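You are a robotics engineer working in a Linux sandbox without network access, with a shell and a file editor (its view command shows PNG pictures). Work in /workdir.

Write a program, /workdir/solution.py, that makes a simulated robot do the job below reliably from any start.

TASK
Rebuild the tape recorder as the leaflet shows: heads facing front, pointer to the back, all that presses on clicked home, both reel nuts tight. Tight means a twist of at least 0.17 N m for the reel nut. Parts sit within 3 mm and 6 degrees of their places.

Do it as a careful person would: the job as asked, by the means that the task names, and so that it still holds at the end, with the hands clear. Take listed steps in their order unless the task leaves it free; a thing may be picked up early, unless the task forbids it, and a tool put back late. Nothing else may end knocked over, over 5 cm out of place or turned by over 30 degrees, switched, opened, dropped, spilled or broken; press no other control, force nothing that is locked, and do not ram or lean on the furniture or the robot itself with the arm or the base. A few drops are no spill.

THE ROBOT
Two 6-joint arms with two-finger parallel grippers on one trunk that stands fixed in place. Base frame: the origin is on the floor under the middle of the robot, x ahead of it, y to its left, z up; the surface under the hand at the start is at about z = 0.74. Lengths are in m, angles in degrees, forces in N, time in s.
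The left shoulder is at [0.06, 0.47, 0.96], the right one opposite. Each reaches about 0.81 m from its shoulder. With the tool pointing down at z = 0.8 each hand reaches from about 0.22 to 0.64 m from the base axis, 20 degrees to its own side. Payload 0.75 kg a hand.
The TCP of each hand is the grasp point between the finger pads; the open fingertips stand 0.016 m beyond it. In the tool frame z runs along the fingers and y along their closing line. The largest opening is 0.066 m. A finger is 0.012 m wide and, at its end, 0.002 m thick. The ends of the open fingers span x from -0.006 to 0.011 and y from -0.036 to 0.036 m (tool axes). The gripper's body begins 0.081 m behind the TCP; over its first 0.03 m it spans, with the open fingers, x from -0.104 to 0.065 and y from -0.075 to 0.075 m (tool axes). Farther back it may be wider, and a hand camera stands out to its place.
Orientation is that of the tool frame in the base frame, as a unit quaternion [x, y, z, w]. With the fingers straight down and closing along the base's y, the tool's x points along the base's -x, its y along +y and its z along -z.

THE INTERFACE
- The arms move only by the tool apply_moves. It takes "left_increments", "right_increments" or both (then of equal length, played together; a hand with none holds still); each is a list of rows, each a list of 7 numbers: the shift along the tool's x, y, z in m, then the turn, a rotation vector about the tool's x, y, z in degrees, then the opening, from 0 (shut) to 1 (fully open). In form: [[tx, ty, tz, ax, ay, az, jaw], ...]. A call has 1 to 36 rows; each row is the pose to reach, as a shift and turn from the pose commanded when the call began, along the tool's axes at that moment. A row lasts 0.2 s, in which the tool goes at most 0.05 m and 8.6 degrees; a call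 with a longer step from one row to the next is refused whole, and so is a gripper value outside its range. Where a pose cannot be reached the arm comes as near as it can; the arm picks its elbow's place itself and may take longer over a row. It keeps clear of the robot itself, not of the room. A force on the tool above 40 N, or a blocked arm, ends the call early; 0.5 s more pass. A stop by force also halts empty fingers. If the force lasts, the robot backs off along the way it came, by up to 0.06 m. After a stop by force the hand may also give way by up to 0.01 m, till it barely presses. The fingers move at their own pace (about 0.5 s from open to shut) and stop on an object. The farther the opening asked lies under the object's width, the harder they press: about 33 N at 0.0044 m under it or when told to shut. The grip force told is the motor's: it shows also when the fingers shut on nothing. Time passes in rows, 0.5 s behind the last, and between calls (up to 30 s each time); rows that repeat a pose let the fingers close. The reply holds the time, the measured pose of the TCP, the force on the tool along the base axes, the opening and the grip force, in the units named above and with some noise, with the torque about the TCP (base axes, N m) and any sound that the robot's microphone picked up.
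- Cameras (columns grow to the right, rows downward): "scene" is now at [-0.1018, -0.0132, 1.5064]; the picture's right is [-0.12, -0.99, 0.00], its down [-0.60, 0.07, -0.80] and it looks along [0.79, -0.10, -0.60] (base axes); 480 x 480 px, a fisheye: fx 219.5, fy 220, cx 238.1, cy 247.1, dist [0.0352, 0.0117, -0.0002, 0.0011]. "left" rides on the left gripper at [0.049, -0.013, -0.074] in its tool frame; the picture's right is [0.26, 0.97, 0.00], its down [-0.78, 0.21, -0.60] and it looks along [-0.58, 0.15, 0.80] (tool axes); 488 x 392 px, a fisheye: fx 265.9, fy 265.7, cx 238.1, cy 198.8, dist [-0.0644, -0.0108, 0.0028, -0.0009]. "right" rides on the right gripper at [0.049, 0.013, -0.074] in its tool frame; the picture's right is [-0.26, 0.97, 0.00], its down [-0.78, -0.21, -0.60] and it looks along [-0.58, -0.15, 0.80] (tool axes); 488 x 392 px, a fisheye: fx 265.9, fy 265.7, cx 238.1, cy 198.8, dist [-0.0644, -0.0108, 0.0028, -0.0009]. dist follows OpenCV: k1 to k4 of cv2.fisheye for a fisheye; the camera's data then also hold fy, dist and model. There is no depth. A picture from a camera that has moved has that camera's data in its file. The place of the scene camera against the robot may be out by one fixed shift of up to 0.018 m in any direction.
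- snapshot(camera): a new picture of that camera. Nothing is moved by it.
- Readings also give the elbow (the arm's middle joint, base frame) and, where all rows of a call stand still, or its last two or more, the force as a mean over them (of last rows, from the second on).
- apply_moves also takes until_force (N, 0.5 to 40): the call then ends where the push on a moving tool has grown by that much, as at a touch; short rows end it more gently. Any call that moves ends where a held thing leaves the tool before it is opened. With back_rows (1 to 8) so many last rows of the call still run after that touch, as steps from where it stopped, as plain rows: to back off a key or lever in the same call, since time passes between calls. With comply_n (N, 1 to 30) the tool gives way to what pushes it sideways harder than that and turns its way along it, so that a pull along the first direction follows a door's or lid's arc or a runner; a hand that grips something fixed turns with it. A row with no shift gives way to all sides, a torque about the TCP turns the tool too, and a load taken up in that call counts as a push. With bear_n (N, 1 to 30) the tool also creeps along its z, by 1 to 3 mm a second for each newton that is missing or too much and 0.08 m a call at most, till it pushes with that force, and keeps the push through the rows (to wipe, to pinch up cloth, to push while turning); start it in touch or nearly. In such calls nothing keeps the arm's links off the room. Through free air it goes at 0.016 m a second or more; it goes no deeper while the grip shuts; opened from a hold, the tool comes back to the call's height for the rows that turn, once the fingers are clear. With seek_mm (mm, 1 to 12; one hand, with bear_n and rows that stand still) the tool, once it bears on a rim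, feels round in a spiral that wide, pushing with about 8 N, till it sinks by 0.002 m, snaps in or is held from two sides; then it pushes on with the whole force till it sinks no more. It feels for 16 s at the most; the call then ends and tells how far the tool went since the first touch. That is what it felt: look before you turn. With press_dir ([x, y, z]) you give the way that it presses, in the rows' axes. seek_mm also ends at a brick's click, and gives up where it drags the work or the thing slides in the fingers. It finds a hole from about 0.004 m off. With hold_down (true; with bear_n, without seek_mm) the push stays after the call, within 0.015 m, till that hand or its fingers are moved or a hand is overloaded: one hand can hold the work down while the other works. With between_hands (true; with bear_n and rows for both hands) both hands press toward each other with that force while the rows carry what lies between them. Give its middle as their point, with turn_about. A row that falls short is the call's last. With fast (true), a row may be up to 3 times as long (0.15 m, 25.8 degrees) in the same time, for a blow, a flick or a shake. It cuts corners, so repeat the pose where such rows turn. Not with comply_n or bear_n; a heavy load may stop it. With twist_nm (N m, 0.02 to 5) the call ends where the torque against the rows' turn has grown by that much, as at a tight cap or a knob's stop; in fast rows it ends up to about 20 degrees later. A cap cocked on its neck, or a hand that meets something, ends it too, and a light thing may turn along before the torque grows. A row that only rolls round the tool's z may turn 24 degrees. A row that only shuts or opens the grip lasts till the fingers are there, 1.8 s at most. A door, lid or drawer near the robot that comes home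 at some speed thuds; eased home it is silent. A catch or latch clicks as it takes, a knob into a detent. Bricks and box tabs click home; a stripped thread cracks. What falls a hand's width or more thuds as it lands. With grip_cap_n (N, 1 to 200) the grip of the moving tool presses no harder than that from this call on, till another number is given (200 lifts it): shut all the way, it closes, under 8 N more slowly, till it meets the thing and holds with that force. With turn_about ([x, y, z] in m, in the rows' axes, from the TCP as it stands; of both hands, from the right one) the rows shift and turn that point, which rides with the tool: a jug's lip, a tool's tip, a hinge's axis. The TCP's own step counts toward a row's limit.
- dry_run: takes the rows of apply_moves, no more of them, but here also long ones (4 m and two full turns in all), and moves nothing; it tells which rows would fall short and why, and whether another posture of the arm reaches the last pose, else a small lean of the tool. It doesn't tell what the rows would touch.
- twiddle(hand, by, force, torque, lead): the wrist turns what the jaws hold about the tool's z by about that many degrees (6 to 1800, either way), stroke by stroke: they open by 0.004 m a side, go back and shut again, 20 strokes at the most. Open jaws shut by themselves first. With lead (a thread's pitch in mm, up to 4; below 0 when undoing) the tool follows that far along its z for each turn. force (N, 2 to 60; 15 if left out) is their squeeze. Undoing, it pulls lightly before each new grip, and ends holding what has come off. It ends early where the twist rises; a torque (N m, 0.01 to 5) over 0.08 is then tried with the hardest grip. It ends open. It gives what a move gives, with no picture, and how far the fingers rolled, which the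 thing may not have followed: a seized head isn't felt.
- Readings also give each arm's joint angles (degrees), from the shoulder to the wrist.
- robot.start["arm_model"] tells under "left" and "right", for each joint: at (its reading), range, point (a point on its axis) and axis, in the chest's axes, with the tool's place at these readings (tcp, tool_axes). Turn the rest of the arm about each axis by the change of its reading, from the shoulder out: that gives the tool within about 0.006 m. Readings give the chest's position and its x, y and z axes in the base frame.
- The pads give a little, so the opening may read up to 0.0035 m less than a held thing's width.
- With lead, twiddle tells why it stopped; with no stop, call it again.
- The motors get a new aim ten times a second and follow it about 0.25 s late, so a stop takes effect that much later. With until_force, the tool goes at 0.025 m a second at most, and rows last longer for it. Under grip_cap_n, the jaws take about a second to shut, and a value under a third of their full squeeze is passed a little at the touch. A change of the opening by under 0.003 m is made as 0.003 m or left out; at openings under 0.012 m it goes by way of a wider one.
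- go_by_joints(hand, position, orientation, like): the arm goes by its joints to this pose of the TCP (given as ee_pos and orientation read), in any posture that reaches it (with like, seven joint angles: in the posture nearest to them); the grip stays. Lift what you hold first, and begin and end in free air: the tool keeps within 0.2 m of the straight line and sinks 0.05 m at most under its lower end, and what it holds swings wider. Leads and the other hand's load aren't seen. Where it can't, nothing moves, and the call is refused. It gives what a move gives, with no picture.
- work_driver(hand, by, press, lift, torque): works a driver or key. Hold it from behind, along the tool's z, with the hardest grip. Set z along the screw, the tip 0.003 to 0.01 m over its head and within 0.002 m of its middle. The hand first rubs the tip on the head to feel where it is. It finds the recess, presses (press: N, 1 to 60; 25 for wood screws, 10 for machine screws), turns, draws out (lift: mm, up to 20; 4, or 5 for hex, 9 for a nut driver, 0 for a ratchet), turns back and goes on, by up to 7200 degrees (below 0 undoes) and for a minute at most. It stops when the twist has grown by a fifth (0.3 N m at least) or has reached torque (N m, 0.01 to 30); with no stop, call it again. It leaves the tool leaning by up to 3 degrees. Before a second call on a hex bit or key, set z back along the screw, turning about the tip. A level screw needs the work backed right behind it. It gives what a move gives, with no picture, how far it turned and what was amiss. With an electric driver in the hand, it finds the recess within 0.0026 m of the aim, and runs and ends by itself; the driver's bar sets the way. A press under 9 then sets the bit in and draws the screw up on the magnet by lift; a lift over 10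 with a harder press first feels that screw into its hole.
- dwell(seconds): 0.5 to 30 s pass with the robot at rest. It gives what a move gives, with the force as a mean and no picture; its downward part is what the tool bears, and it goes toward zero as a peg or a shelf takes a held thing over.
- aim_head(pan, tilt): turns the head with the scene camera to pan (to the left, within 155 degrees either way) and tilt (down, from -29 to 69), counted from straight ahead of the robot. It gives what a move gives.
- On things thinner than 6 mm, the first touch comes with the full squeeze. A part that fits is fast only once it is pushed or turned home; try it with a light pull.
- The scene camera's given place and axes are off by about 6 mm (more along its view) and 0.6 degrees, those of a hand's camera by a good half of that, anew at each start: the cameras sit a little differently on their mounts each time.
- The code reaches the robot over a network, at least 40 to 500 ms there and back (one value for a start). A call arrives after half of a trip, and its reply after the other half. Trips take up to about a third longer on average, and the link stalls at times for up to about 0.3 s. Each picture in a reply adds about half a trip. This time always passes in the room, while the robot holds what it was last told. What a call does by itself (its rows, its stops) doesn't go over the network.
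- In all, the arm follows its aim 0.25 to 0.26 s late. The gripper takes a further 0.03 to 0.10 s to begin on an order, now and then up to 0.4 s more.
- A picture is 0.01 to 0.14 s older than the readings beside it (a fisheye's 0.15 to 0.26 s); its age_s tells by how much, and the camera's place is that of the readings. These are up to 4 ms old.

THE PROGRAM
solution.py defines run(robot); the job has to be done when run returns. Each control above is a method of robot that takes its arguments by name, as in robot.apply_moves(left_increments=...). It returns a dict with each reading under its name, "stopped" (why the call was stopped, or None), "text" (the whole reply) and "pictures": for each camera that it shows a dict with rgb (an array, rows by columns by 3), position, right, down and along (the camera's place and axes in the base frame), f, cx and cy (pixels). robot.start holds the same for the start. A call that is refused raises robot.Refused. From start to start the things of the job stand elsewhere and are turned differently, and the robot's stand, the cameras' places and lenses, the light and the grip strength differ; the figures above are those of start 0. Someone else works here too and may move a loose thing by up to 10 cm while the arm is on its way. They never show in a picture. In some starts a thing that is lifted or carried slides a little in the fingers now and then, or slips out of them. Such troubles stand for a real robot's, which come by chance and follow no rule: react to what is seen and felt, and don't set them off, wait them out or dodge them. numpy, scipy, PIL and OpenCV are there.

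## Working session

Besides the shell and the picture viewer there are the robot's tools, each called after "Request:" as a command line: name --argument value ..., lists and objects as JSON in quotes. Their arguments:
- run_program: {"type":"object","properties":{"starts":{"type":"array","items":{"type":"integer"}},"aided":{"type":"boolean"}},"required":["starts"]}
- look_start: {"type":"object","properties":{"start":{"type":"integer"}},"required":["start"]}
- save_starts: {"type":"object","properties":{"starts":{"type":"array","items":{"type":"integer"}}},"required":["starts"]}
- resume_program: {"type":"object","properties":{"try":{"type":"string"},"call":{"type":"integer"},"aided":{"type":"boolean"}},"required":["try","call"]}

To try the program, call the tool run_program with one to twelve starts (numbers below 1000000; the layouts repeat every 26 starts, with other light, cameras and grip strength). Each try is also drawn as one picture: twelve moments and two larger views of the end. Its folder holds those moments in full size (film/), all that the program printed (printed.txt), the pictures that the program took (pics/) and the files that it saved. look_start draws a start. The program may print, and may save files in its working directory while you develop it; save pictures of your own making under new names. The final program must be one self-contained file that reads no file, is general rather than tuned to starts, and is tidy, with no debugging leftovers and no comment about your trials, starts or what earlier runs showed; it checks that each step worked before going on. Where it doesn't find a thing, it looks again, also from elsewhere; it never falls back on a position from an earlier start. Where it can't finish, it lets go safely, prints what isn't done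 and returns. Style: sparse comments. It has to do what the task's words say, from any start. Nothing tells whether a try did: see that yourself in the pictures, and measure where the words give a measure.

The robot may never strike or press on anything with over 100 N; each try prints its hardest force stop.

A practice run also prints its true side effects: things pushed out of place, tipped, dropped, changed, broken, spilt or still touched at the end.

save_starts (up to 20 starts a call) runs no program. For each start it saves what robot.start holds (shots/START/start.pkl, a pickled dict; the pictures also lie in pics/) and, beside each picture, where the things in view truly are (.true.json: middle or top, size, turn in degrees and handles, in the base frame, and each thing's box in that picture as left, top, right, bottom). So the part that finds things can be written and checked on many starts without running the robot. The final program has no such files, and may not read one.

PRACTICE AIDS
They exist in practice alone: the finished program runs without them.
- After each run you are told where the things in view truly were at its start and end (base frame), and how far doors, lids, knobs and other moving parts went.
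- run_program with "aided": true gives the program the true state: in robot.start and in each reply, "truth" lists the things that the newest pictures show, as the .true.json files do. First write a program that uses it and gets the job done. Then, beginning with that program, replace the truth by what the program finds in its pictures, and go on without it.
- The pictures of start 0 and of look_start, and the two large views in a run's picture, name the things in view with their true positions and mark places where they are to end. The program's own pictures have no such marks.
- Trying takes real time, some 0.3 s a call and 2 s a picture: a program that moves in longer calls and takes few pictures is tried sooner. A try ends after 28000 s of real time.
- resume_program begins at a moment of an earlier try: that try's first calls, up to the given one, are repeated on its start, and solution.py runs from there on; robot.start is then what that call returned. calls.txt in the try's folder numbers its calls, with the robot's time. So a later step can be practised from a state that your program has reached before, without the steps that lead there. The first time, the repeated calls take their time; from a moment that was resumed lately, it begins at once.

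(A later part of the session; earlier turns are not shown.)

```bash
cd /workdir && cat src/arm.py src/locate.py src/geom.py
```

```text
# ---------------------------------------------------------------- arms

UPPER_ARM, ELBOW_KINK, FOREARM, HAND = np.hypot(0.3, 0.06), np.arctan2(0.06, 0.3), 0.3, 0.1997
STIFFNESS = np.array([60, 170, 230, 25, 50, 20.0])
JOINT_LOW = np.array([-170, -95, 23, -168, 14, -170]) * DEG
JOINT_HIGH = np.array([170, 68.5, 160, 168, 120, 170]) * DEG


def about_z(a):
    return np.array([[np.cos(a), -np.sin(a), 0], [np.sin(a), np.cos(a), 0], [0, 0, 1]])


def about_y(a):
    return np.array([[np.cos(a), 0, np.sin(a)], [0, 1, 0], [-np.sin(a), 0, np.cos(a)]])


def slopes_of(function, x):
    """How the pose function(x) is nudged by each entry of x."""
    T = function(x)
    return np.stack([gap(T, function(x + 1e-5 * e)) for e in np.eye(len(x))], 1) * 1e5


class Arm:
    """One arm: its readings, its calibration against the bench and the slack of its joints."""

    def __init__(self, robot, name, bench):
        self.robot, self.name, self.side = robot, name, 1 if name == 'left' else -1
        self.shoulder = np.array(robot.start['arm_model'][name]['point'][1]) + robot.start['chest position']
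        self.base = inv(bench)
        # Six joint offsets, then a nudge of the whole arm about its shoulder.
        self.errors = np.zeros(12)
        self.doubt = np.diag(np.r_[np.array([1.5, 1.5, 1.5, 4, 4, 4]) * DEG, np.array([20, 20, 8]) * MM,
                                   np.array([0.3, 0.3, 1.5]) * DEG] ** 2)
        self.drift = np.zeros(6)
        self.jaw, self.width, self.clicked, self.parked = 1.0, 0.0, False, False
        self.read(robot.start)
        self.forget_aim(0.4)
        self.told_mount = inv(self.chain(self.q)) @ View(robot.start['pictures'][name]).T
        self.mount = self.told_mount.copy()

    def chain(self, q, links=False):
        """The tool in the base frame, as the motors tell it."""
        swing = about_z(-self.side * q[0])
        elbow = self.shoulder + swing @ about_y(q[1] + ELBOW_KINK)[:, 2] * UPPER_ARM
        fore = swing @ about_y(q[1] + q[2])
        wrist = elbow + fore[:, 2] * FOREARM
        R = fore @ about_z(-self.side * q[3]) @ about_y(q[4]) @ about_z(-self.side * q[5])
        return (elbow, wrist) if links else pose(wrist + R[:, 2] * HAND, R)

    def stand(self, errors):
        return self.base @ nudged(pose(self.shoulder), errors[6:]) @ pose(-self.shoulder)

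    def place(self, q, errors=None):
        """The tool on the bench at joint readings q."""
        errors = self.errors if errors is None else errors
        return self.stand(errors) @ self.chain(q + errors[:6])

    @property
    def tool(self):
        return nudged(self.place(self.q), self.drift)

    @property
    def gaze(self):
        """The way from the camera to the fingertips, in the tool's axes."""
        return unit(PAD - self.mount[:3, 3])

    def joints(self, tools):
        """Joint readings that put the tool at these poses; nan where they are out of reach."""
        return wrap(self.unchain(inv(self.stand(self.errors)) @ np.asarray(tools)) - self.errors[:6])

    def unchain(self, T):
        R = T[..., :3, :3]
        d = T[..., :3, 3] - R[..., 2] * HAND - self.shoulder
        heading, flat = np.arctan2(d[..., 1], d[..., 0]), np.hypot(d[..., 0], d[..., 1])
        c = ((d * d).sum(-1) - UPPER_ARM ** 2 - FOREARM ** 2) / (2 * UPPER_ARM * FOREARM)
        bend = np.arccos(np.where(np.abs(c) < 1, c, np.nan))
        lift = np.arctan2(flat, d[..., 2]) - np.arctan2(FOREARM * np.sin(bend), UPPER_ARM + FOREARM * np.cos(bend))
        ch, sh, cp, sp = np.cos(heading), np.sin(heading), np.cos(lift + bend), np.sin(lift + bend)
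        M = np.stack([np.stack([ch * cp, sh * cp, -sp], -1), np.stack([-sh, ch, 0 * ch], -1),
                      np.stack([ch * sp, sh * sp, cp], -1)], -2) @ R
        return np.stack([-self.side * heading, lift - ELBOW_KINK, bend + ELBOW_KINK,
                      -self.side * np.arctan2(M[..., 1, 2], M[..., 0, 2]), np.arccos(np.clip(M[..., 2, 2], -1, 1)),
                      -self.side * np.arctan2(M[..., 2, 1], -M[..., 2, 0])], -1)

    def reaches(self, tools, beyond=0.0):
        q = self.joints(tools)
        return ((q > JOINT_LOW - beyond * np.array([0.4, 1, 1, 0.6, 0.8, 0.4])) & (q < JOINT_HIGH + beyond * 0.15)).all(-1)

    def match(self, q, T):
        """Sharpen the rounded joint readings q with the finer tool reading T."""
        J = slopes_of(self.chain, q) * np.repeat([1 / 0.05 / MM, 1 / 0.04 / DEG], 3)[:, None]
        miss = gap(self.chain(q), T) * np.repeat([1 / 0.05 / MM, 1 / 0.04 / DEG], 3)
        return q + np.linalg.solve(J.T @ J + np.eye(6) / (0.3 * DEG) ** 2, J.T @ miss)

    def read(self, reply):
        n = self.name
        T = pose(reply[n + '_ee_pos'], Rotation.from_quat(reply[n + '_orientation']).as_matrix())
        self.q = self.match(np.array(reply[n + '_joint angles'])[[0, 1, 3, 4, 5, 6]] * DEG, T)
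        self.opening, self.squeeze = reply[n + '_opening'], reply[n + '_gripper_force']
        self.force = self.base[:3, :3] @ reply.get(n + '_mean force', reply[n + '_wrist_force'])
        self.torque = self.base[:3, :3] @ reply[n + '_torque']
        self.reply = reply
        self.listen(reply)

    def listen(self, reply):
        self.clicked |= 'snap' in str(reply.get('heard'))

    def sag(self, q):
        """What the command must add to joint angles q to hold the arm's weight."""
        out = about_z(-self.side * q[0])[:, 0]
        upper, fore, hand = np.diff([self.shoulder, *self.chain(q, True), self.chain(q)[:3, 3]], axis=0) @ out
        return np.array([0, -3.1 * (upper + fore + 0.45 * hand), -1.75 * (fore + 0.45 * hand), 0, -0.8 * hand, 0]) * DEG

    def command(self, q, lead=0, push=np.zeros(3)):
        """The pose to command so that the joints slide to q the way of `lead` and the tool pushes with a force."""
        sag = self.sag(q)
        slack = np.array([0.25, 0.2 - 0.35 * sag[1] / DEG, 0.4, 0.12, 0.08, 0.28]) * DEG
        give = slopes_of(self.chain, q)[:3].T @ (push @ self.base[:3, :3]) / STIFFNESS if push.any() else 0
        return self.chain(q + sag + lead * slack + give)

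    def forget_aim(self, doubt=0.5):
        """The commanded pose isn't told: guess it from the pose."""
        self.aim, self.aim_doubt = self.command(self.q), np.full(6, (doubt * DEG) ** 2)

    def send(self, aims, jaws, **options):
        """Command these tool poses (base frame); steps that are too long are divided."""
        path, last = [], self.aim
        for T, jaw in zip(aims, jaws):
            d = gap(last, T)
            n = int(max(np.linalg.norm(d[:3]) / 0.047, np.linalg.norm(d[3:]) / (8.2 * DEG))) + 1
            path += [(nudged(last, d * (i + 1) / n), jaw) for i in range(n)]
            last = T
        for i in range(0, len(path), 36):
            steps = [(inv(self.aim) @ T, jaw) for T, jaw in path[i:i + 36]]
            rows = [[*S[:3, 3], *(turn_vector(S[:3, :3]) / DEG), jaw] for S, jaw in steps]
            try:
                self.read(self.robot.apply_moves(**{self.name + '_increments': np.round(rows, 6).tolist()}, **options))
            except self.robot.Refused as refusal:
                raise Trouble('a move was refused (%s)' % refusal)
            self.aim, self.jaw = path[i:i + 36][-1]
            cut = self.reply['stopped'] or 'out of reach' in self.reply['text']
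            if cut:
                self.forget_aim()
            if self.opening < 0.7 * self.width:
                self.width = 0.0
                raise Slip('the part slipped out of the fingers')
            if cut:
                return False
        return True

    def grip(self, opening, **options):
        if opening:
            self.width = 0.0
        self.send([self.aim], [min(opening / JAW, 1.0)], **options)

    def follow(self, path, jaw=None, rest=1, free=True, push=np.zeros(3), **options):
        """Go through these joint readings, leading each joint by its slack."""
        if np.isnan(path).any():
            raise Trouble('the %s hand cannot reach its goal' % self.name)
        aims, mark, lead = [], self.q.copy(), np.zeros(6)
        for q in path:
            moves = np.abs(q - mark) > 0.08 * DEG
            lead, mark = np.where(moves, np.sign(q - mark), lead), np.where(moves, q, mark)
            aims.append(self.command(q, lead, push))
        aims += aims[-1:] * rest
        before = self.q
        done = self.send(aims, [self.jaw if jaw is None else jaw] * len(aims), **options)
        if done and free:
            miss = path[-1] - self.q
            self.aim_doubt += (0.03 * DEG + 0.004 * np.abs(self.q - before).max()) ** 2
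            gain = np.where((lead != 0) | (np.abs(miss) > 0.3 * DEG), self.aim_doubt / (self.aim_doubt + (0.18 * DEG) ** 2), 0)
            self.aim_doubt = self.aim_doubt * (1 - gain) + (gain * np.maximum(np.abs(miss) - 0.35 * DEG, 0) / 2) ** 2
            self.aim = nudged(self.aim, -slopes_of(self.chain, self.q) @ (gain * miss))
        return done

    def line(self, T, step=0.025):
        """Joint readings along the straight way to T, slowing down toward its end."""
        start = self.tool
        d = gap(start, T)
        n = int(max(np.linalg.norm(d[:3]) / step, np.linalg.norm(d[3:]) / (7 * DEG))) + 1
        parts = np.arange(1, n + 1) / n
        if np.linalg.norm(d[:3]) / n > 0.008:
            parts = np.r_[parts[:-1], 1 - 0.3 / n, 1]
        return self.through([nudged(start, d * p) for p in parts])

    def through(self, tools):
        """Joint readings for tool poses near the place of the last picture."""
        return self.joints([nudged(T, -self.drift) for T in tools])

    def go(self, T, step=0.025, **options):
        return self.follow(self.line(T, step), **options)

    def miss(self, T):
        return np.linalg.norm(T[:3, 3] - self.tool[:3, 3])

    def settle(self, T, tolerance, tries=4, **options):
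        for _ in range(tries):
            if self.miss(T) < tolerance:
                break
            self.go(T, **options)

    def picture(self):
        reply = self.robot.snapshot(camera=self.name)
        self.listen(reply)
        view = View(reply['pictures'][self.name])
        self.q = self.match(self.q, view.T @ inv(self.told_mount))
        return self.placed(view)

    def placed(self, view):
        view.T = self.tool @ self.mount
        view.riders = [(solids, inv(self.mount) @ T) for solids, T in fingers(self.opening)]
        return view

    def find_mount(self, view):
        """The camera sits a little differently each time: find its place from the fingers' outline."""
        view.T = self.mount
        for reach, widths in ((30, (18, 12)), (20, (10, 7)), (12, (6, 4)), (6, (3, 2)), (4, (1.5, 1))):
            edges = Edges(view, fingers(self.opening), [], reach)
            d, _ = best_nudge([edges], view.T[:3, 3], spring(3, 0.25), -gap(view.T, self.told_mount), widths)
            view.T = nudged(view.T, -d)
        self.mount = view.T

    def expected(self):
        """The camera's pose by the joints, its slopes by the calibration and how sure it is."""
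        def camera(errors):
            return self.place(self.q, errors) @ self.mount
        J = slopes_of(camera, self.errors)
        return camera(self.errors), J, J @ self.doubt @ J.T + np.linalg.inv(spring(0.9, 0.22))

    def learn(self, camera, gained):
        """Take in a camera pose fitted under the expected one; `gained` is the picture's share of the stiffness."""
        guess, J, spread = self.expected()
        gain = self.doubt @ J.T @ np.linalg.inv(spread)
        self.errors = self.errors + gain @ gap(guess, camera)
        self.doubt = self.doubt - gain @ (spread - np.linalg.inv(np.linalg.inv(spread) + gained)) @ gain.T
        self.doubt += np.diag(np.r_[np.full(6, 0.01 * DEG), np.full(3, 0.05 * MM), np.zeros(3)] ** 2)
        self.drift = gap(self.place(self.q), camera @ inv(self.mount))


class Trouble(Exception):
    """A step did not work as planned."""


class Slip(Trouble):
    """The fingers have lost their part."""


# ---------------------------------------------------------------- finding the bench

def mat_colour(rgb):
    """From 0 to 1: how much a colour is that of the teal mat."""
    r, g, b = np.moveaxis(rgb + 12, -1, 0)
    return np.clip((np.minimum(g, b * 1.12) / r - 1.12) / 0.2, 0, 1)


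def mat_samples(eye, hiders=()):
    """Points in and round the mat, with +1 where the eye should see the mat and -1 where not."""
    x, y = np.meshgrid(np.arange(-0.25, 0.2, 0.012), np.arange(-0.45, 0.45, 0.012))
    points = np.c_[x.ravel(), y.ravel(), np.zeros(x.size)]
    rays = unit(points - eye)
    on_mat = cast(eye, rays, [(BENCH, np.eye(4))])[2] == TEAL
    free = cast(eye, rays, list(hiders))[3] < 0
    return points[free], np.where(on_mat, 1.0, -1.0)[free]


def mat_agreement(view, teal, points, signs, cameras):
    scores = []
    for T in cameras:
        uv = view.project(points, T)
        seen = view.inside(uv)
        u, v = uv[seen].round().astype(int).T
        scores.append(teal[v, u] @ signs[seen])
    return np.array(scores)


def find_bench(view):
    """The bench frame in the base frame, roughly, from the scene camera."""
    teal = cv2.GaussianBlur(mat_colour(view.image), (0, 0), 1.5) - 0.3
    best = np.array([0.5, 0.0, 0.0])
    for span, n in (((0.2, 0.3, 0.0), (11, 15, 1)), ((0.04, 0.04, 0.3), (5, 5, 9)), ((0.02, 0.02, 0.06), (7, 7, 7))):
        grid = np.stack(np.meshgrid(*[np.linspace(-s, s, k) for s, k in zip(span, n)]), -1).reshape(-1, 3) + best
        frames = [pose([x, y, 0.751], about_z(a)) for x, y, a in np.vstack([best, grid])]
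        points, signs = mat_samples((inv(frames[0]) @ view.T)[:3, 3])
        best = grid[mat_agreement(view, teal, points, signs, [inv(F) @ view.T for F in frames[1:]]).argmax()]
    return pose([*best[:2], 0.751], about_z(best[2]))


def rough_camera(view):
    """Turn a camera that is several degrees off until the mat lies where it should."""
    h, w = view.image.shape[:2]
    uv = np.stack(np.meshgrid(np.arange(0, w, 4), np.arange(0, h, 4)), -1)
    free = cast(view.T[:3, 3], view.rays(uv.reshape(-1, 2)), view.carried())[3].reshape(uv.shape[:2]) < 0
    teal = cv2.GaussianBlur(mat_colour(view.image) - 0.4, (0, 0), 2) * cv2.resize(free.astype(np.float32), (w, h))
    points, signs = mat_samples(view.T[:3, 3])
    for span in (7.5, 2.5):
        steps = np.linspace(-span, span, 7) * DEG
        turns = np.stack(np.meshgrid(steps, steps, steps), -1).reshape(-1, 3)
        cameras = [nudged(view.T, np.r_[0, 0, 0, t]) for t in turns]
        view.T = cameras[mat_agreement(view, teal, points, signs, cameras).argmax()]


def fit_camera(view, guess, spread, known, others, reach):
    """Move the camera until the bench and the known parts lie on the picture. Gives the stiffness and the support."""
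    stiffness = np.linalg.inv(spread)
    while True:
        edges = Edges(view, [(BENCH, np.eye(4))] + known, others + view.carried(), reach)
        d, H = best_nudge([edges], view.T[:3, 3], stiffness, -gap(view.T, guess), reach * np.array([0.5, 0.35, 0.25]))
        edges.offset = edges.offset - (edges.slopes(view.T[:3, 3]) @ d)[:, None]
        view.T = nudged(view.T, -d)
        if reach <= 4:
            return H - stiffness, edges.support() / max(edges.weight.sum(), 20)
        reach = max(4, int(reach * 0.55))


def locate(arm, view, known=(), others=()):
    """Fix the camera's place from the picture and let the arm learn from it."""
    guess, _, spread = arm.expected()
    unsure = np.sqrt(np.trace(spread[3:, 3:])) * view.f[0]
    before = view.T
    for wide in (unsure > 8, True):
        view.T = before
        if wide:
            rough_camera(view)
        reach = 24 if wide else int(np.clip(3 * unsure, 7, 24))
        gained, support = fit_camera(view, guess, spread, list(known), list(others), reach)
        if support > 0.5:
            arm.learn(view.T, gained)
            return support
    view.T = before
    return 0.0
from collections import Counter
from contextlib import suppress

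import cv2
import numpy as np
from scipy import ndimage, optimize
from scipy.spatial.transform import Rotation

MM = 1e-3
DEG = np.pi / 180
X, Y, Z = np.eye(3)


# ---------------------------------------------------------------- poses

def unit(v):
    return v / np.maximum(np.linalg.norm(v, axis=-1, keepdims=True), 1e-12)


def wrap(a):
    return (a + np.pi) % (2 * np.pi) - np.pi


def turn(v):
    return cv2.Rodrigues(np.asarray(v, float))[0]


def turn_vector(R):
    return Rotation.from_matrix(R).as_rotvec()


def pose(p=(0, 0, 0), R=None):
    T = np.eye(4)
    T[:3, 3] = p
    if R is not None:
        T[:3, :3] = R
    return T


def inv(T):
    return pose(-T[:3, :3].T @ T[:3, 3], T[:3, :3].T)


def apply(T, p):
    return np.asarray(p) @ T[:3, :3].T + T[:3, 3]


def shifted(T, d):
    return pose(T[:3, 3] + d, T[:3, :3])


def nudged(T, d):
    """T shifted by d[:3] and turned about its own origin by d[3:], both in the outer axes."""
    return pose(T[:3, 3] + d[:3], turn(d[3:]) @ T[:3, :3])


def gap(A, B):
    """The nudge that takes A to B."""
    return np.r_[B[:3, 3] - A[:3, 3], turn_vector(B[:3, :3] @ A[:3, :3].T)]


def angle(a, b):
    return np.arccos(np.clip(unit(a) @ unit(b), -1, 1))
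```

```bash
cd /workdir && cat src/solids.py src/devtools.py src/devwork.py src/dev.py exp/full.py lib.py util.py
```

```text
# ---------------------------------------------------------------- shapes

# The colour of a level face, then how far its brightness and its tint vary with the light.
PAINTS = np.array([
    (24, 21, 16, 0.55, 0.2), (80, 71, 63, 0.3, 0.035), (135, 118, 92, 0.35, 0.07), (232, 221, 184, 0.18, 0.07),
    (212, 205, 186, 0.28, 0.06), (100, 141, 131, 0.25, 0.06), (187, 171, 151, 0.25, 0.04), (240, 185, 120, 0.4, 0.1),
    (190, 68, 54, 0.38, 0.24), (100, 122, 178, 0.3, 0.11), (128, 77, 52, 0.4, 0.2), (190, 185, 168, 0.45, 0.08),
    (135, 110, 55, 0.45, 0.19)])
BLACK, DARK, GREY, CREAM, WHITE, TEAL, STONE, WOOD, RED, BLUE, TAPE, STEEL, BRASS = range(len(PAINTS))


class Solid:
    """A convex solid between two rings of points, given in mm."""

    def __init__(self, low, high, paint, top=None, trust=1.0):
        low, high = np.asarray(low, float) * MM, np.asarray(high, float) * MM
        n = len(low)
        i, j = np.arange(n), np.roll(np.arange(n), -1)
        self.points = np.vstack([low, high])
        self.middle = self.points.mean(0)
        self.radius = np.linalg.norm(self.points - self.middle, axis=1).max()
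        normals = unit(np.vstack([np.cross(high[j] - low, high - low[j]) * 1e6,
                                  np.cross(low, low[j]).sum(0) * 1e6, np.cross(high, high[j]).sum(0) * 1e6]))
        centres = np.vstack([(low + low[j] + high + high[j]) / 4, low.mean(0), high.mean(0)])
        self.normals = normals * np.sign(((centres - self.middle) * normals).sum(1))[:, None]
        self.offsets = (self.normals * centres).sum(1)
        self.ends = np.vstack([np.c_[i, j], np.c_[i, j] + n, np.c_[j, j + n]])
        self.faces = np.vstack([np.c_[i, i * 0 + n], np.c_[i, i * 0 + n + 1], np.c_[i, j]])
        self.sharp = (self.normals[self.faces[:, 0]] * self.normals[self.faces[:, 1]]).sum(1) < 0.85
        self.paints, self.trust = np.array([paint] * (n + 1) + [paint if top is None else top]), trust


def ring(x, y, r, z, n, phase=0.0):
    a = phase + np.arange(n) * 2 * np.pi / n
    return np.c_[x + r * np.cos(a), y + r * np.sin(a), np.full(n, z)]


def round_bar(x, y, r, z0, z1, paint, r1=None, n=None, **kw):
    n = n or (16 if r < 5 else 24 if r < 15 else 48)
    k = 1 + (np.pi / n) ** 2 / 3
    return Solid(ring(x, y, r * k, z0, n), ring(x, y, (r1 or r) * k, z1, n), paint, **kw)


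def prism(outline, z0, z1, paint, **kw):
    return Solid([(*p, z0) for p in outline], [(*p, z1) for p in outline], paint, **kw)


def box(x0, x1, y0, y1, z0, z1, paint, **kw):
    return prism([(x0, y0), (x1, y0), (x1, y1), (x0, y1)], z0, z1, paint, **kw)


def cast(origin, rays, placed):
    """Depth, steepness, paint and owner (index into placed, -1 for none) of what each ray meets first."""
    if len(rays) > 25000:
        return tuple(map(np.concatenate, zip(*[cast(origin, half, placed) for half in np.array_split(rays, 2)])))
    depth, owner = np.full(len(rays), np.inf), np.full(len(rays), -1)
    steep, paint = np.zeros(len(rays)), np.full(len(rays), -1)
    for k, (solids, T) in enumerate(placed):
        o, d = (origin - T[:3, 3]) @ T[:3, :3], rays @ T[:3, :3]
        for s in solids:
            m = s.middle - o
            far = m @ m - s.radius ** 2
            near = np.flatnonzero(d @ m > np.sqrt(far)) if far > 0 else np.arange(len(d))
            if not len(near):
                continue
            rate = d[near] @ s.normals.T
            rate[np.abs(rate) < 1e-9] = 1e-9
            t = (s.offsets - s.normals @ o) / rate
            entry = np.where(rate < 0, t, -np.inf)
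            face, t0 = entry.argmax(1), entry.max(1)
            hit = (t0 > 0) & (t0 < np.where(rate > 0, t, np.inf).min(1)) & (t0 < depth[near])
            near, face = near[hit], face[hit]
            depth[near], owner[near], paint[near] = t0[hit], k, s.paints[face]
            steep[near] = np.minimum(1 - s.normals[face] @ T[2, :3], 1.2)
    return depth, steep, paint, owner


# ---------------------------------------------------------------- pictures

class View:
    """One fisheye picture and the pose T of its camera (x right, y down, z along)."""

    def __init__(self, picture):
        self.image = cv2.GaussianBlur(picture['rgb'].astype(np.float32), (0, 0), 0.5)
        self.f = np.array([picture['f'], picture['fy']])
        self.c = np.array([picture['cx'], picture['cy']])
        self.k = np.r_[np.asarray(picture['dist'])[::-1], 1.0]
        u, _, vt = np.linalg.svd(np.c_[picture['right'], picture['down'], picture['along']])
        self.T = pose(picture['position'], u @ vt)
        self.riders = []

    def project(self, points, T=None):
        T = self.T if T is None else T
        p = (points - T[:3, 3]) @ T[:3, :3]
        r = np.hypot(p[..., 0], p[..., 1]) + 1e-12
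        t = np.arctan2(r, p[..., 2])
        d = np.where(t < 1.4, t * np.polyval(self.k, t * t), t * 5)
        return p[..., :2] * (d / r)[..., None] * self.f + self.c

    def rays(self, uv):
        m = (np.asarray(uv, float) - self.c) / self.f
        d = np.linalg.norm(m, axis=-1) + 1e-12
        table = np.linspace(0, 1.4, 700)
        t = np.interp(d, table * np.polyval(self.k, table ** 2), table)
        return np.concatenate([m * (np.sin(t) / d)[..., None], np.cos(t)[..., None]], -1) @ self.T[:3, :3].T

    def inside(self, uv, margin=3):
        h, w = self.image.shape[:2]
        u, v = uv[..., 0], uv[..., 1]
        return ((u > margin) & (u < w - 1 - margin) & (v > margin) & (v < h - 1 - margin)
                & (np.linalg.norm(uv - self.c, axis=-1) < self.f[0] - margin))

    def sample(self, uv):
        flat = np.asarray(uv, np.float32).reshape(-1, uv.shape[-2], 2)
        out = cv2.remap(self.image, flat[..., 0], flat[..., 1], cv2.INTER_LINEAR, borderMode=cv2.BORDER_REPLICATE)
        return out.reshape(*uv.shape[:-1], 3)

    def carried(self):
        """What rides with the camera, placed in the world."""
        return [(solids, self.T @ T) for solids, T in self.riders]


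class Edges:
    """Points on the edges that some solids should show in a view, and the picture's edges near them."""

    def __init__(self, view, sought, others, reach, spacing=3.0, keen=False):
        self.view, self.keen = view, keen
        eye = view.T[:3, 3]
        a, b, trust, source = [], [], [], []
        for k, (solids, T) in enumerate(sought):
            o = (eye - T[:3, 3]) @ T[:3, :3]
            for j, s in enumerate(solids):
                front = (s.normals @ o > s.offsets)[s.faces]
                shown = np.flatnonzero(((front[:, 0] != front[:, 1]) | (front[:, 0] & s.sharp)) & (s.trust > 0))
                ends = apply(T, s.points)[s.ends[shown]]
                a.append(ends[:, 0]), b.append(ends[:, 1]), trust.append(np.full(len(shown), s.trust))
                source.append(np.c_[shown * 0 + k, shown * 0 + j, shown])
        a, b, trust, source = (np.concatenate(v) for v in (a, b, trust, source))
        along = unit(b - a)
        nearest = a + along * np.clip(((eye - a) * along).sum(1), 0, np.linalg.norm(b - a, axis=1))[:, None]
        pixels = np.linalg.norm(b - a, axis=1) / np.linalg.norm(nearest - eye, axis=1) * view.f[0]
        count = np.clip(np.ceil(pixels / spacing), 1, 400).astype(int)
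        e = np.repeat(np.arange(len(a)), count)
        part = (np.arange(len(e)) - np.repeat(np.cumsum(count) - count, count) + 0.5) / count[e]
        points = a[e] + (b - a)[e] * part[:, None]
        uv = view.project(points)
        step = (view.project(points + along[e] * 1e-4) - uv) * 1e4 * (np.linalg.norm(b - a, axis=1) / count)[e, None]
        keep = view.inside(uv)
        e, part, points, uv, step = e[keep], part[keep], points[keep], uv[keep], step[keep]
        normal = unit(step[:, ::-1] * [1, -1])
        n = len(uv)
        rays = view.rays(np.vstack([uv, uv - 1.2 * normal, uv + 1.2 * normal]))
        depth, steep, paint, owner = (a.reshape(3, n) for a in cast(eye, rays, sought + others))
        colour, depth = PAINTS[paint, :3] * np.exp(-0.7 * steep[..., None]), np.minimum(depth, 9)
        distance = np.linalg.norm(points - eye, axis=1)
        change = colour[2] - colour[1]
        vague = ((paint[1:] >= STEEL) | (owner[1:] < 0)).any(0)
        hidden = (depth[0] < distance - 0.0012) | ((owner[1:] >= len(sought)) & (depth[1:] < distance - 0.01)).any(0)
        flush = np.abs(depth[1] - depth[2]) < 0.004
        contrast = np.linalg.norm(change, axis=1)
        vague |= keen & (contrast < 12)
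        keep = ~hidden & ((contrast > 12) | (vague & ~flush))
        self.points, self.uv, self.normal = points[keep], uv[keep], normal[keep]
        self.source, self.part = source[e][keep], part[keep]
        self.weight = (trust[e] * np.minimum(np.linalg.norm(step, axis=1) / 3, 1) * np.where(vague, 0.5, 1))[keep]
        self.change, self.vague = change[keep], vague[keep]
        self.search(reach)

    def search(self, reach):
        if not len(self.uv):
            self.offset = self.strength = np.zeros((0, 1))
            return
        s = np.arange(-reach - 2, reach + 3.0)
        line = self.uv[:, None] + s[:, None] * self.normal[:, None]
        side = self.normal[:, None, ::-1] * [0.8, -0.8]
        left, middle, right = (self.view.sample(line + side * k * (1.5 if self.keen else 1)) for k in (-1, 0, 1))
        profile = (left + middle + right) / 3
        slope = (profile[:, 2:] - profile[:, :-2]) / 2
        signed, size = (slope * unit(self.change)[:, None]).sum(2), np.linalg.norm(slope, axis=2)
        r = size if self.keen else np.where(self.vague[:, None], size, signed)
        before, peak, after = r[:, :-2], r[:, 1:-1], r[:, 2:]
        found = (peak > before) & (peak >= after) & self.view.inside(line[:, 2:-2], 2)
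        self.offset = s[2:-2] + np.clip(0.5 * (after - before) / np.maximum(2 * peak - before - after, 1e-6), -1, 1)
        if self.keen:
            # Shade and glare upset the colours: take any edge that runs the right way.
            clear = np.maximum(peak ** 2 - 0.52 * ((left - right)[:, 2:-2] ** 2).sum(2), 0)
            due = 2.5 + 0.025 * profile[:, 2:-2].mean(2)
            self.strength = found * clear / (clear + due ** 2) * np.where(self.vague[:, None] | (signed[:, 1:-1] > 0), 1, 0.7)
        else:
            due = np.where(self.vague, 20, np.clip(0.2 * np.linalg.norm(self.change, axis=1), 6, 30))
            self.strength = found * (peak > 2.5) * np.minimum(peak / due[:, None], 1) ** 2

    def pull(self, moved, width):
        """For points moved along their normals: where the nearby picture edges lie, and how much they count."""
        w = self.strength * np.exp(-0.5 * ((self.offset - moved[:, None]) / width) ** 2)
        total = w.sum(1)
        return (w * self.offset).sum(1) / (total + 1e-9), self.weight * total / (total + 0.1)

    def support(self, width=1.0):
        """The weight of the edges that the picture bears out."""
        return float(self.weight @ (self.strength * np.exp(-0.5 * (self.offset / width) ** 2)).max(1, initial=0))

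    def slopes(self, pivot):
        """Pixels along the normal for a nudge of the points about the pivot."""
        g = np.stack([((self.view.project(self.points + 1e-5 * d) - self.uv) * self.normal).sum(1) for d in np.eye(3)], 1)
        return np.c_[g, np.cross(self.points - pivot, g)] * 1e5


def best_nudge(edge_sets, pivot, stiffness, home, widths):
    """The nudge about the pivot that lays the edges on the pictures, held toward `home` by `stiffness`."""
    slopes = [e.slopes(pivot) for e in edge_sets]
    d = np.zeros(6)
    for width in widths:
        H, g = stiffness.copy(), stiffness @ home
        for e, J in zip(edge_sets, slopes):
            aim, w = e.pull(J @ d, width)
            w = w / max(1.0, (width / 2) ** 2)
            H += J.T @ (J * w[:, None])
            g += J.T @ (w * aim)
        d = np.linalg.solve(H, g)
    return d, H


def spring(shift, twist, axes=np.eye(3)):
    """Stiffness for spreads in mm and degrees along the given axes."""
    K = np.zeros((6, 6))
    K[:3, :3] = axes @ np.diag(np.ones(3) / (np.asarray(shift) * MM) ** 2) @ axes.T
    K[3:, 3:] = axes @ np.diag(np.ones(3) / (np.asarray(twist) * DEG) ** 2) @ axes.T
    return K

np.set_printoptions(precision=1, suppress=True, linewidth=220)
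U6 = np.repeat([MM, DEG], 3)

def describe(T):
    z = T[:3, 2]
    return '%s hd %d lean %+d' % ((apply(T, PAD) / MM).round().astype(int), np.arctan2(-T[0, 1], T[1, 1]) / DEG, np.arccos(np.clip(-z[2], -1, 1)) / DEG * (1 if T[2, 0] < 0 else -1))

NAMES = {'black head': 'erase', 'red head': 'record', 'blue head': 'play', 'cover': 'cover', 'pinch roller': 'pinch', 'guide roller': 'guide',
         'cap': 'cap', 'knob': 'knob', 'platform': 'platform', 'red reel': 'red tape', 'silver reel': 'silver', 'nut': 'nut'}

def start_number():
    import os
    return int(os.getcwd().split('start')[-1])

def mode():
    return start_number() // 26

def true_origin():
    import os, pickle
    if not hasattr(true_origin, 'O'):
        b = -CELL.arms[0].base[:3, :3].T @ CELL.arms[0].base[:3, 3]
        b = inv(CELL.arms[0].stand(CELL.arms[0].errors))[:3, 3] / 2 + inv(CELL.arms[1].stand(CELL.arms[1].errors))[:3, 3] / 2
        return np.array([0.4765 if b[0] < .5 else 0.5265, round(b[1] / .025) * .025, 0.7513])

def tell(arm, label=''):
    r = arm.reply
    tail = r['text'].split('head pan, tilt')[1].split('\n', 1)[1:]
    tail = ' '.join(tail).replace('\n', ' / ')
    print(DEV.n, 't%.0f' % r['t'], arm.name[0], label, 'F', arm.force.round(), 'open %.1f' % (arm.opening / MM), tail and '| ' + tail)

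def tell_part(label, kind, T):
    P = POINTS[kind]
    c = apply(T, (P.min(0) + P.max(0)) / 2)
    line = '      %s %s at %s yaw %.0f tilt %.0f' % (label, kind, c / MM, np.arctan2(T[1, 0], T[0, 0]) / DEG, angle(T[:3, 2], Z) / DEG)
    things = [t for t in DEV.truth or [] if NAMES[kind] in t['name']]
    if things:
        t = min(things, key=lambda t: np.linalg.norm(np.array(t['centre']) - true_origin() - c))
        line += ' TRUE off %s yaw %.0f tilt %.0f' % ((np.array(t['centre']) - true_origin() - c) / MM, wrap((t['yaw'] + 90) * DEG) / DEG, t['tilt'])
    print(line)

def tell_refit(hold, fits):
    R = hold.arm.tool[:3, :3]
    def local(T):
        M = pose(MIDDLES[hold.part.kind]); d = gap(hold.T @ M, T @ M); return np.r_[d[:3] @ R, d[3:] @ R] / U6
    print('      refit', ' / '.join('%.2f %s' % (s, local(T)) for s, T in fits))

def tell_stock(cell, kept, found):
    for p in cell.loose:
        if p not in kept: print('      gone', p.kind, p.middle / MM)
    for p in found: tell_part('found %.0f lead %.2f' % (p.evidence, p.lead), p.kind, p.T)

def noted_view(cell, arm, view, before, hold):
    print(DEV.n, 'look', arm.name[0], 'sup %.2f' % view.support, 'corr', gap(before, view.T) / U6)
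    DEV.note('view', {'label': hold.part.kind if hold else ''}, dict(T=view.T, tool=arm.tool, mount=arm.mount, q=arm.q, opening=arm.opening, support=view.support,
             held=hold and (hold.part.kind, hold.T), parts=[(p.kind, p.T) for p in cell.loose + cell.fitted], leaflet=cell.backdrop[0][1]))


def after_mount(cell, arm, part):
    if DEV.truth and part.kind in HEADS + ('knob', 'cover', 'cap'):
        cell.look(arm); tell_part('after', part.kind, part.T)
        if part.kind in HEADS and mode() % 2:
            arm = cell.thumb(part, True)
            cell.look(arm); tell_part('thumbed', part.kind, part.T)
    tell(arm, 'MOUNTED %s clicked %s' % (part.kind, arm.clicked))


# ---- development logging wrapper ----
import pickle as _pickle, time as _time, traceback as _tb, sys as _sys


class _TimeUp(Exception): pass


class _Logged:
    def __init__(self, robot):
        self._r = robot
        self.start = robot.start
        self.Refused = robot.Refused
        self._f = open('log.pkl', 'wb')
        self.n = 0
        self.truth = robot.start.get('truth')
        self.note('start', {}, robot.start)

    def note(self, name, kw, res):
        _pickle.dump((self.n, name, kw, res), self._f)
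        self._f.flush()

    def keep(self, cell):
        st = {k: v for k, v in vars(cell).items() if k not in ('arms', 'loose', 'fitted', 'backdrop', 'hold')}
        st['arms'] = [{k: v for k, v in vars(a).items() if k != 'robot'} for a in cell.arms]
        st['parts'] = [[vars(p) for p in l] for l in (cell.loose, cell.fitted)]
        st['leaflet'] = cell.backdrop[0][1]
        _pickle.dump(st, open('keep_%d.pkl' % self.n, 'wb'))

    def back(self, path):
        st = _pickle.load(open(path, 'rb'))
        def make(cls, d):
            o = cls.__new__(cls); vars(o).update(d); return o
        arms = [make(Arm, dict(d, robot=self)) for d in st.pop('arms')]
        loose, fitted = [[make(Part, d) for d in l] for l in st.pop('parts')]
        return make(Fitter, dict(st, arms=arms, loose=loose, fitted=fitted, hold=None, backdrop=[(LEAFLET, st['leaflet'])]))

    def __getattr__(self, name):
        def call(**kw):
            try:
                res = getattr(self._r, name)(**kw)
            except self.Refused as e:
                self.note('refused ' + name, kw, str(e))
                raise
            self.n += 1
            if isinstance(res, dict) and res.get('truth'): self.truth = res['truth']
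            self.note(name, kw, res)
            if res.get('t', 0) > globals().get('T_LIMIT', 3000): raise _TimeUp()
            return res
        return call


_run = run


def run(robot):
    global DEV
    DEV = _Logged(robot)
    out, _sys.stdout = _sys.stdout, open('out.txt', 'w', buffering=1)
    t0, c0 = _time.time(), _time.process_time()
    try:
        _run(DEV)
    except Exception:
        _tb.print_exc(file=_sys.stdout)
        print(_tb.format_exc()[-600:], file=out)
    _sys.stdout = out
    import resource
    print('real %.0f cpu %.0f calls %d rss %d' % (_time.time() - t0, _time.process_time() - c0, DEV.n, resource.getrusage(resource.RUSAGE_SELF).ru_maxrss / 1024))


def run(robot):
    global CELL
    CELL = cell = Fitter(robot)
    cell.survey()
    print('loose', len(cell.loose))
    for step in STEPS:
        try:
            cell.do_step(*step)
        except Lost as e:
            print('LOST', e); print('LOST', e, file=_sys.__stdout__)
            cell.recover()
    cell.clear_off()
    DEV.keep(cell)
    print('END', cell.wanted, 't', cell.arms[0].reply['t'])
import re
for _f in ['geom','solids','models','arm','locate','plan','detect','grips','devtools']: exec(open(f'/workdir/src/{_f}.py').read())
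from util import *
np.set_printoptions(precision=2,suppress=True,linewidth=200)
def draw(view, edge_sets, sc=2, roi=None):
    im=cv2.resize(np.clip(view.image,0,255).astype(np.uint8),None,fx=sc,fy=sc,interpolation=cv2.INTER_CUBIC)
    for e in edge_sets:
        ok=(e.strength*np.exp(-.5*e.offset**2)).max(1,initial=0)
        for p,o in zip(e.uv,ok):
            q=(p+.5)*sc-.5
            cv2.circle(im,(int(q[0]*16),int(q[1]*16)),12,(0,255,0) if o>.4 else (255,0,255),-1,cv2.LINE_AA,4)
    if roi is not None:
        x,y,r=roi; im=cv2.getRectSubPix(im,(int(2*r*sc),int(2*r*sc)),(float(x*sc),float(y*sc)))
    return im[::-1,::-1]
def render(view, placed):
    h,w=view.image.shape[:2]
    uv=np.stack(np.meshgrid(np.arange(w),np.arange(h)),-1).reshape(-1,2)
    _,sh,p,_=cast(view.T[:3,3],view.rays(uv),placed)
    return (PAINTS[p,:3]*np.exp(-.7*sh[:,None])).reshape(h,w,3).clip(0,255).astype(np.uint8)
def views(run):
    out={};last=None
    for n,name,kw,res in load(run):
        if isinstance(res,dict) and 't' in res: last=res
        if isinstance(res,dict):
            for c,p in res.get('pictures',{}).items():
                v=View(p);v.name=c;v.read=last;v.T0=v.T.copy();v.truth=res.get('truth');v.n=n
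                if c!='scene': v.tool=pose(last[c+'_ee_pos'],Rotation.from_quat(last[c+'_orientation']).as_matrix());v.open=last[c+'_opening']
                out[n if n else c]=v
    return out
def noted(run):
    """views with the notes the program made"""
    out=[];v=None;last=None
    for n,name,kw,res in load(run):
        if isinstance(res,dict) and 't' in res: last=res
        if name=='snapshot':
            c=kw['camera'];v=View(res['pictures'][c]);v.name=c;v.n=n;v.truth=res.get('truth');v.read=last;v.T0=v.T.copy()
        if name=='view':
            v.label=kw['label'];v.info=res;v.T=res['T'].copy()
            if 'mount' in res: v.riders=[(s,inv(res['mount'])@T) for s,T in fingers(res['opening'])]
            out.append(v)
    return out
def u8(v): return np.clip(v.image,0,255).astype(np.uint8)
def crop(v,p,r,size=240,im=None,gamma=1):
    uv=v.project(np.asarray(p,float)); rp=r/np.linalg.norm(p-v.T[:3,3])*v.f[0]
    s=size/(2*rp); M=np.array([[-s,0,size/2+s*uv[0]],[0,-s,size/2+s*uv[1]]])
    out=cv2.warpAffine(u8(v) if im is None else im,M,(size,size),flags=cv2.INTER_CUBIC)
    return (255*(out/255.)**gamma).astype(np.uint8),M
LAY=pickle.load(open('/workdir/layouts.pkl','rb'))
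def origin(s):
    o=LAY[s%26][0]; return np.array([0.4765 if o[0] < .5 else 0.5265, round(o[1] / .025) * .025, 0.7513])
S9=[0,1,2,3,6,8,11,12,13,14,17,19]
import pickle, glob, numpy as np, cv2
def rundir(n): return glob.glob('/workdir/runs/%03d_*' % n)[0] if isinstance(n,int) else '/workdir/runs/%03d_start%d' % n
def load(n):
    out=[]
    with open(rundir(n)+'/log.pkl','rb') as f:
        while True:
            try: out.append(pickle.load(f))
            except EOFError: break
    return out
def mont(ims, cols, out, sc=1, labels=None):
    L=[]
    for i,a in enumerate(ims):
        if sc!=1: a=cv2.resize(a,None,fx=sc,fy=sc,interpolation=cv2.INTER_CUBIC if sc>1 else cv2.INTER_AREA)
        a=np.ascontiguousarray(a).copy()
        if labels is not None: cv2.putText(a,str(labels[i]),(3,14),0,0.5,(255,255,0),1)
        L.append(a)
    H=max(a.shape[0] for a in L);W=max(a.shape[1] for a in L)
    rows=(len(L)+cols-1)//cols
    M=np.zeros((rows*H,cols*W,3),np.uint8)
    for i,a in enumerate(L): M[i//cols*H:i//cols*H+a.shape[0],i%cols*W:i%cols*W+a.shape[1]]=a
    cv2.imwrite(out,M[...,::-1])
```

```bash
cd /workdir && cp -r src src_ctx8 && for d in runs/014_*; do echo "== $d"; grep -n -E "Trying again|LOST|END|Looking" $d/out.txt | cut -c1-120 | awk -F: '{c[$2 $3]++; if (c[$2 $3]<=3) print}' ; done | head -120
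```

```text
== runs/014_start104
649:END [] t 1497.0
== runs/014_start106
255:Trying again: the cap is not where it was.
689:END [] t 1702.9
== runs/014_start110
637:Trying again: the nut is not on its post.
918:LOST the nut cannot be made out
920:END ['nut'] t 1941.6
== runs/014_start115
224:Trying again: the fingers did not get round the pinch roller.
456:Trying again: the cap does not go onto its post.
777:Trying again: the fingers did not get round the nut.
854:END [] t 2087.5
== runs/014_start117
578:Trying again: the fingers did not get round the nut.
583:Trying again: the fingers did not get round the nut.
704:END [] t 1922.5
== runs/014_start121
289:Trying again: the guide roller is not where it was.
403:LOST the guide roller cannot be made out
675:Trying again: the fingers did not get round the nut.
792:Trying again: the fingers did not get round the nut.
811:END ['guide roller'] t 1955.4
== runs/014_start131
711:END [] t 1734.6
== runs/014_start133
293:Trying again: the fingers did not get round the cap.
727:Trying again: the fingers did not get round the nut.
746:END [] t 1673.5
== runs/014_start138
322:Trying again: no hand can take the cap to its place.
323:Trying again: no hand can take the cap to its place.
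324:Trying again: no hand can take the cap to its place.
733:LOST the cap could not be fitted
772:Trying again: the knob is not on its post.
956:LOST the knob cannot be made out
== runs/014_start142
418:Trying again: the cap does not go onto its post.
453:Trying again: the cap is not where it was.
463:Trying again: the cap is not where it was.
473:Trying again: the cap is not where it was.
684:LOST the cap cannot be made out
770:Trying again: the platform does not go home.
912:Trying again: the fingers did not get round the nut.
1085:Trying again: the nut does not get tight.
1120:END ['cap'] t 2882.8
== runs/014_start144
455:Trying again: the part slipped out of the fingers.
710:END [] t 1878.4
== runs/014_start149
523:Trying again: the part slipped out of the fingers.
562:Trying again: the fingers did not get hold of the nut.
743:END [] t 1822.2
```

```bash
cd /workdir && grep -n -B8 -A3 "did not get round the nut" runs/014_start115/out.txt | cut -c1-210 | head -80
```

```text
769-960 t1799 l stroke 4 turned 70 off [ 0.9 -0.9 -0.8  0.4 -0.7 -0. ] torque [ -6.7 -32.9  15. ] F [-15.  10.   0.] open 22.4 | stops so far: 4, the hardest at 42 N
770-962 t1803 l at the grasp [-0.5 -1.5 -1.2] F [-10.  13.   2.] open 33.3 | stops so far: 4, the hardest at 42 N
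771-964 t1808 l stroke 5 turned 70 off [ 0.5  0.4 -0.9  0.5 -0.7 -0. ] torque [  1.7 -15.    9. ] F [-11.   6.   1.] open 23.8 | stops so far: 4, the hardest at 42 N
772-966 t1812 l at the grasp [-0.8  0.4  0.3] F [-10.  13.   0.] open 33.9 | stops so far: 4, the hardest at 42 N
773-968 t1816 l stroke 6 turned 71 off [ 0.7  0.5  0.6  0.8 -0.9 -0. ] torque [ 21.4 -28.4  12. ] F [-15.  11.   2.] open 22.4 | stops so far: 4, the hardest at 42 N
774-971 look l sup 0.78 corr [ 0.1 -1.1 -1.7 -0.4  0.1  0.2]
775-      nut seen 0.73 dz -1.9 nut at [ 52.1 -69.3 102.8] yaw -168 tilt 0 TRUE off [1.4 1.3 1.9] yaw 145 tilt 0
776-973 t1823 l at the grasp [-1.4 -0.1 -3.3] F [ 0. -1. -3.] open 33.3 | stops so far: 4, the hardest at 42 N
777:Trying again: the fingers did not get round the nut.
778-   stroke left [ 52 -68 106] hd -8 lean +45 span 70.0 merit 0.88
779-977 t1828 l travel miss [ 0.3 -1.  -1.3  0.1 -0.1 -0.2] F [ 13. -16.  -2.] open 66.1 | stops so far: 4, the hardest at 42 N
780-978 look l sup 0.88 corr [-0.1  1.1  1.6  0.4 -0.1 -0.2]
```

```bash
cd /workdir && for s in 117 121 133 142; do echo == $s; grep -B4 "did not get round the nut" runs/014_start$s/out.txt | cut -c1-150 ; done; echo; grep -B6 "did not get hold of the nut" runs/014_start149/out.txt | cut -c1-150;  grep -B8 "did not get round the cap" runs/014_start133/out.txt | cut -c1-150; grep -B8 "did not get round the pinch" runs/014_start115/out.txt | cut -c1-150
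```

```text
== 117
712 t1467 l stroke 34 turned 2 off [ 0.2  0.3  1.4  0.2 -0.1 -0. ] torque [ -5.  -5. -24.] F [-8. 11.  0.] open 23.7 | stopped in row 3 (left hand): t
715 look l sup 0.87 corr [-0.1  0.   0.1  0.  -0.   0. ]
      nut seen 0.79 dz 0.1 nut at [ 52.5 -67.9  99.9] yaw -128 tilt 0 TRUE off [ 0.  -0.1 -0.2] yaw -172 tilt 0
717 t1474 l at the grasp [ 1.2 -1.8  3.3] F [  8. -10.  -1.] open 33.7 
Trying again: the fingers did not get round the nut.
   stroke left [ 52 -68 102] hd -7 lean +45 span 70.0 merit 0.86
721 t1480 l travel miss [-0.1  0.9 -4.5  0.6  0.4  0.2] F [ 6. -6. -2.] open 65.9 
722 look l sup 0.69 corr [ 0.  -0.4 -0.8 -0.2  0.1  0.1]
728 t1489 l at the grasp [ 1.2 -0.6  4.2] F [-12.  13.   1.] open 33.7 
Trying again: the fingers did not get round the nut.
== 121
714 t1510 l stroke 22 turned 100 off [-0.8 -1.4  0.2  0.5 -0.5 -0. ] torque [ -4. -25.  13.] F [-14.   8.   1.] open 23.8 
716 t1515 l at the grasp [-0.3 -1.3  1.4] F [-9. 14.  1.] open 33.8 
718 t1521 l stroke 23 turned 100 off [-0.4 -1.   1.6  0.2 -0.3 -0. ] torque [ 4. 17. 11.] F [-8.  5.  2.] open 23.0 
722 t1528 l at the grasp [-0.9  1.  -3.4] F [-5.  7.  1.] open 33.1 
Trying again: the fingers did not get round the nut.
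--
901 t1906 l stroke 21 turned 12 off [-1.1  0.2 -0.6 -0.2  0.1 -0. ] torque [ -8.  -1. -59.] F [-8.  5. -1.] open 22.4 | stopped in row 4 (left hand): 
904 look l sup 0.81 corr [-0.2 -0.1  0.  -0.  -0.   0. ]
      nut seen 0.51 dz -0.2 nut at [52.3 68.2 99.5] yaw -2 tilt 0 TRUE off [ 0.2 -0.2  0.2] yaw -86 tilt 0
906 t1912 l at the grasp [-3.   1.4 -2.8] F [-3.  2.  0.] open 33.3 
Trying again: the fingers did not get round the nut.
== 133
911 t1625 l stroke 29 turned 19 off [ 1.2 -0.4  1.9 -0.2 -0.2 -0. ] torque [-20.   7. -39.] F [-5.  6. -0.] open 22.3 | stopped in row 4 (left hand): 
914 look l sup 0.84 corr [ 0.1 -0.3  0.  -0.  -0.   0.2]
      nut seen 0.79 dz 0.1 nut at [ 51.6  68.1 100. ] yaw -69 tilt 0 TRUE off [ 1.9 -0.1 -0.3] yaw -107 tilt 0
916 t1629 l at the grasp [ 0.9 -0.7  3.6] F [  8. -10.   0.] open 33.3 
Trying again: the fingers did not get round the nut.
== 142
1050 t2232 r stroke 21 turned 99 off [ 1.2 -1.5  0.3  0.1 -0.1 -0. ] torque [-11.  20. -45.] F [6. 6. 4.] open 22.2 | stopped in row 14 (right hand): 
1053 look r sup 0.00 corr [0. 0. 0. 0. 0. 0.]
      nut seen 0.77 dz -0.1 nut at [ 52.5 -67.1  99.7] yaw -145 tilt 1 TRUE off [ 0.  -0.9 -0. ] yaw 77 tilt 0
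1055 t2241 r at the grasp [-0.6 -0.8 -3.8] F [ 4.  1. -0.] open 33.4 
Trying again: the fingers did not get round the nut.

   plan nut cost 0.3 right SEAT w 24 [-145 -220    9] hd -4 lean +9 -> [ 52 -68 108] hd 45 lean +10 
605 t1178 r travel miss [-0.1  0.5  0.7 -0.4  0.2  0.1] F [ 5.  4. -4.] open 66.1 
606 look r sup 0.99 corr [ 0.7 -1.6  0.5 -0.2 -0.2  0. ]
      sighted 0.82 [ 0.3  0.2 -0.1  0.   0.   0. ] nut at [-144.6 -220.1    6.9] yaw -1 tilt 0 TRUE off [ 0.1  0.1 -0.2] yaw 0 tilt 0
608 t1182 r at the grasp [ 0.6 -0.8 -0.1] F [1. 1. 3.] open 35.0 
609 t1183 r shut F [0. 0. 2.] open 0.0 
Trying again: the fingers did not get hold of the nut.
315 t534 r travel miss [-0.6 -1.5  0.6  0.5  0.1 -0.3] F [-7. -9.  0.] open 65.5 
316 look r sup 0.75 corr [-0.4 -1.1 -0.1  0.2 -0.3  0.1]
      found 1667 lead 0.16 cap at [-164.2   12.     5. ] yaw -1 tilt 0 TRUE off [ 0.7  0.  -0.3] yaw 102 tilt 0
   plan cap cost 0.1 right SEAT w 15 [-164   12    6] hd 79 lean +0 -> [-68 -80 100] hd 45 lean +0 
317 t538 r travel miss [ 1.8  0.1  0.8 -0.1 -0.1  0. ] F [1. 2. 4.] open 65.3 
318 look r sup 0.78 corr [ 0.5  0.1 -0.5 -0.1  0.   0. ]
      sighted 0.80 [ 0.1 -0.2  0.   0.  -0.  -0. ] cap at [-164.1   11.8    5. ] yaw -1 tilt 0 TRUE off [ 0.6  0.2 -0.3] yaw 102 tilt 0
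322 t543 r at the grasp [-1.7 -1.1 -3.6] F [-4. -6.  3.] open 25.6 
Trying again: the fingers did not get round the cap.
231 t471 r travel miss [-0.4 -1.2  1.9 -0.  -0.3 -0.3] F [-15.  -6.   2.] open 66.1 
232 look r sup 0.54 corr [ 0.5  2.1 -0.7 -0.4  0.8  0.2]
      found 2882 lead 0.11 pinch roller at [ 167.7 -214.7   -4.7] yaw -6 tilt 0 TRUE off [ 0.8 -0.3  0.4] yaw 47 tilt 0
   plan pinch roller cost 6.3 right SEAT w 26 [ 168 -215   -5] hd -165 lean -40 -> [-68 -80  87] hd -165 lean -40 
234 t484 r travel miss [-0.5 -1.2 -2.1 -0.   0.5 -0. ] F [-9. -6.  4.] open 66.1 
235 look r sup 0.00 corr [0. 0. 0. 0. 0. 0.]
      sighted 0.88 [-0.1 -0.9 -0.1 -0.   0.  -0. ] pinch roller at [ 167.6 -215.6   -4.8] yaw -6 tilt 0 TRUE off [0.9 0.6 0.5] yaw 47 tilt 0
238 t489 r at the grasp [2.6 1.1 3. ] F [-12.  -7.   5.] open 37.1 
Trying again: the fingers did not get round the pinch roller.
```

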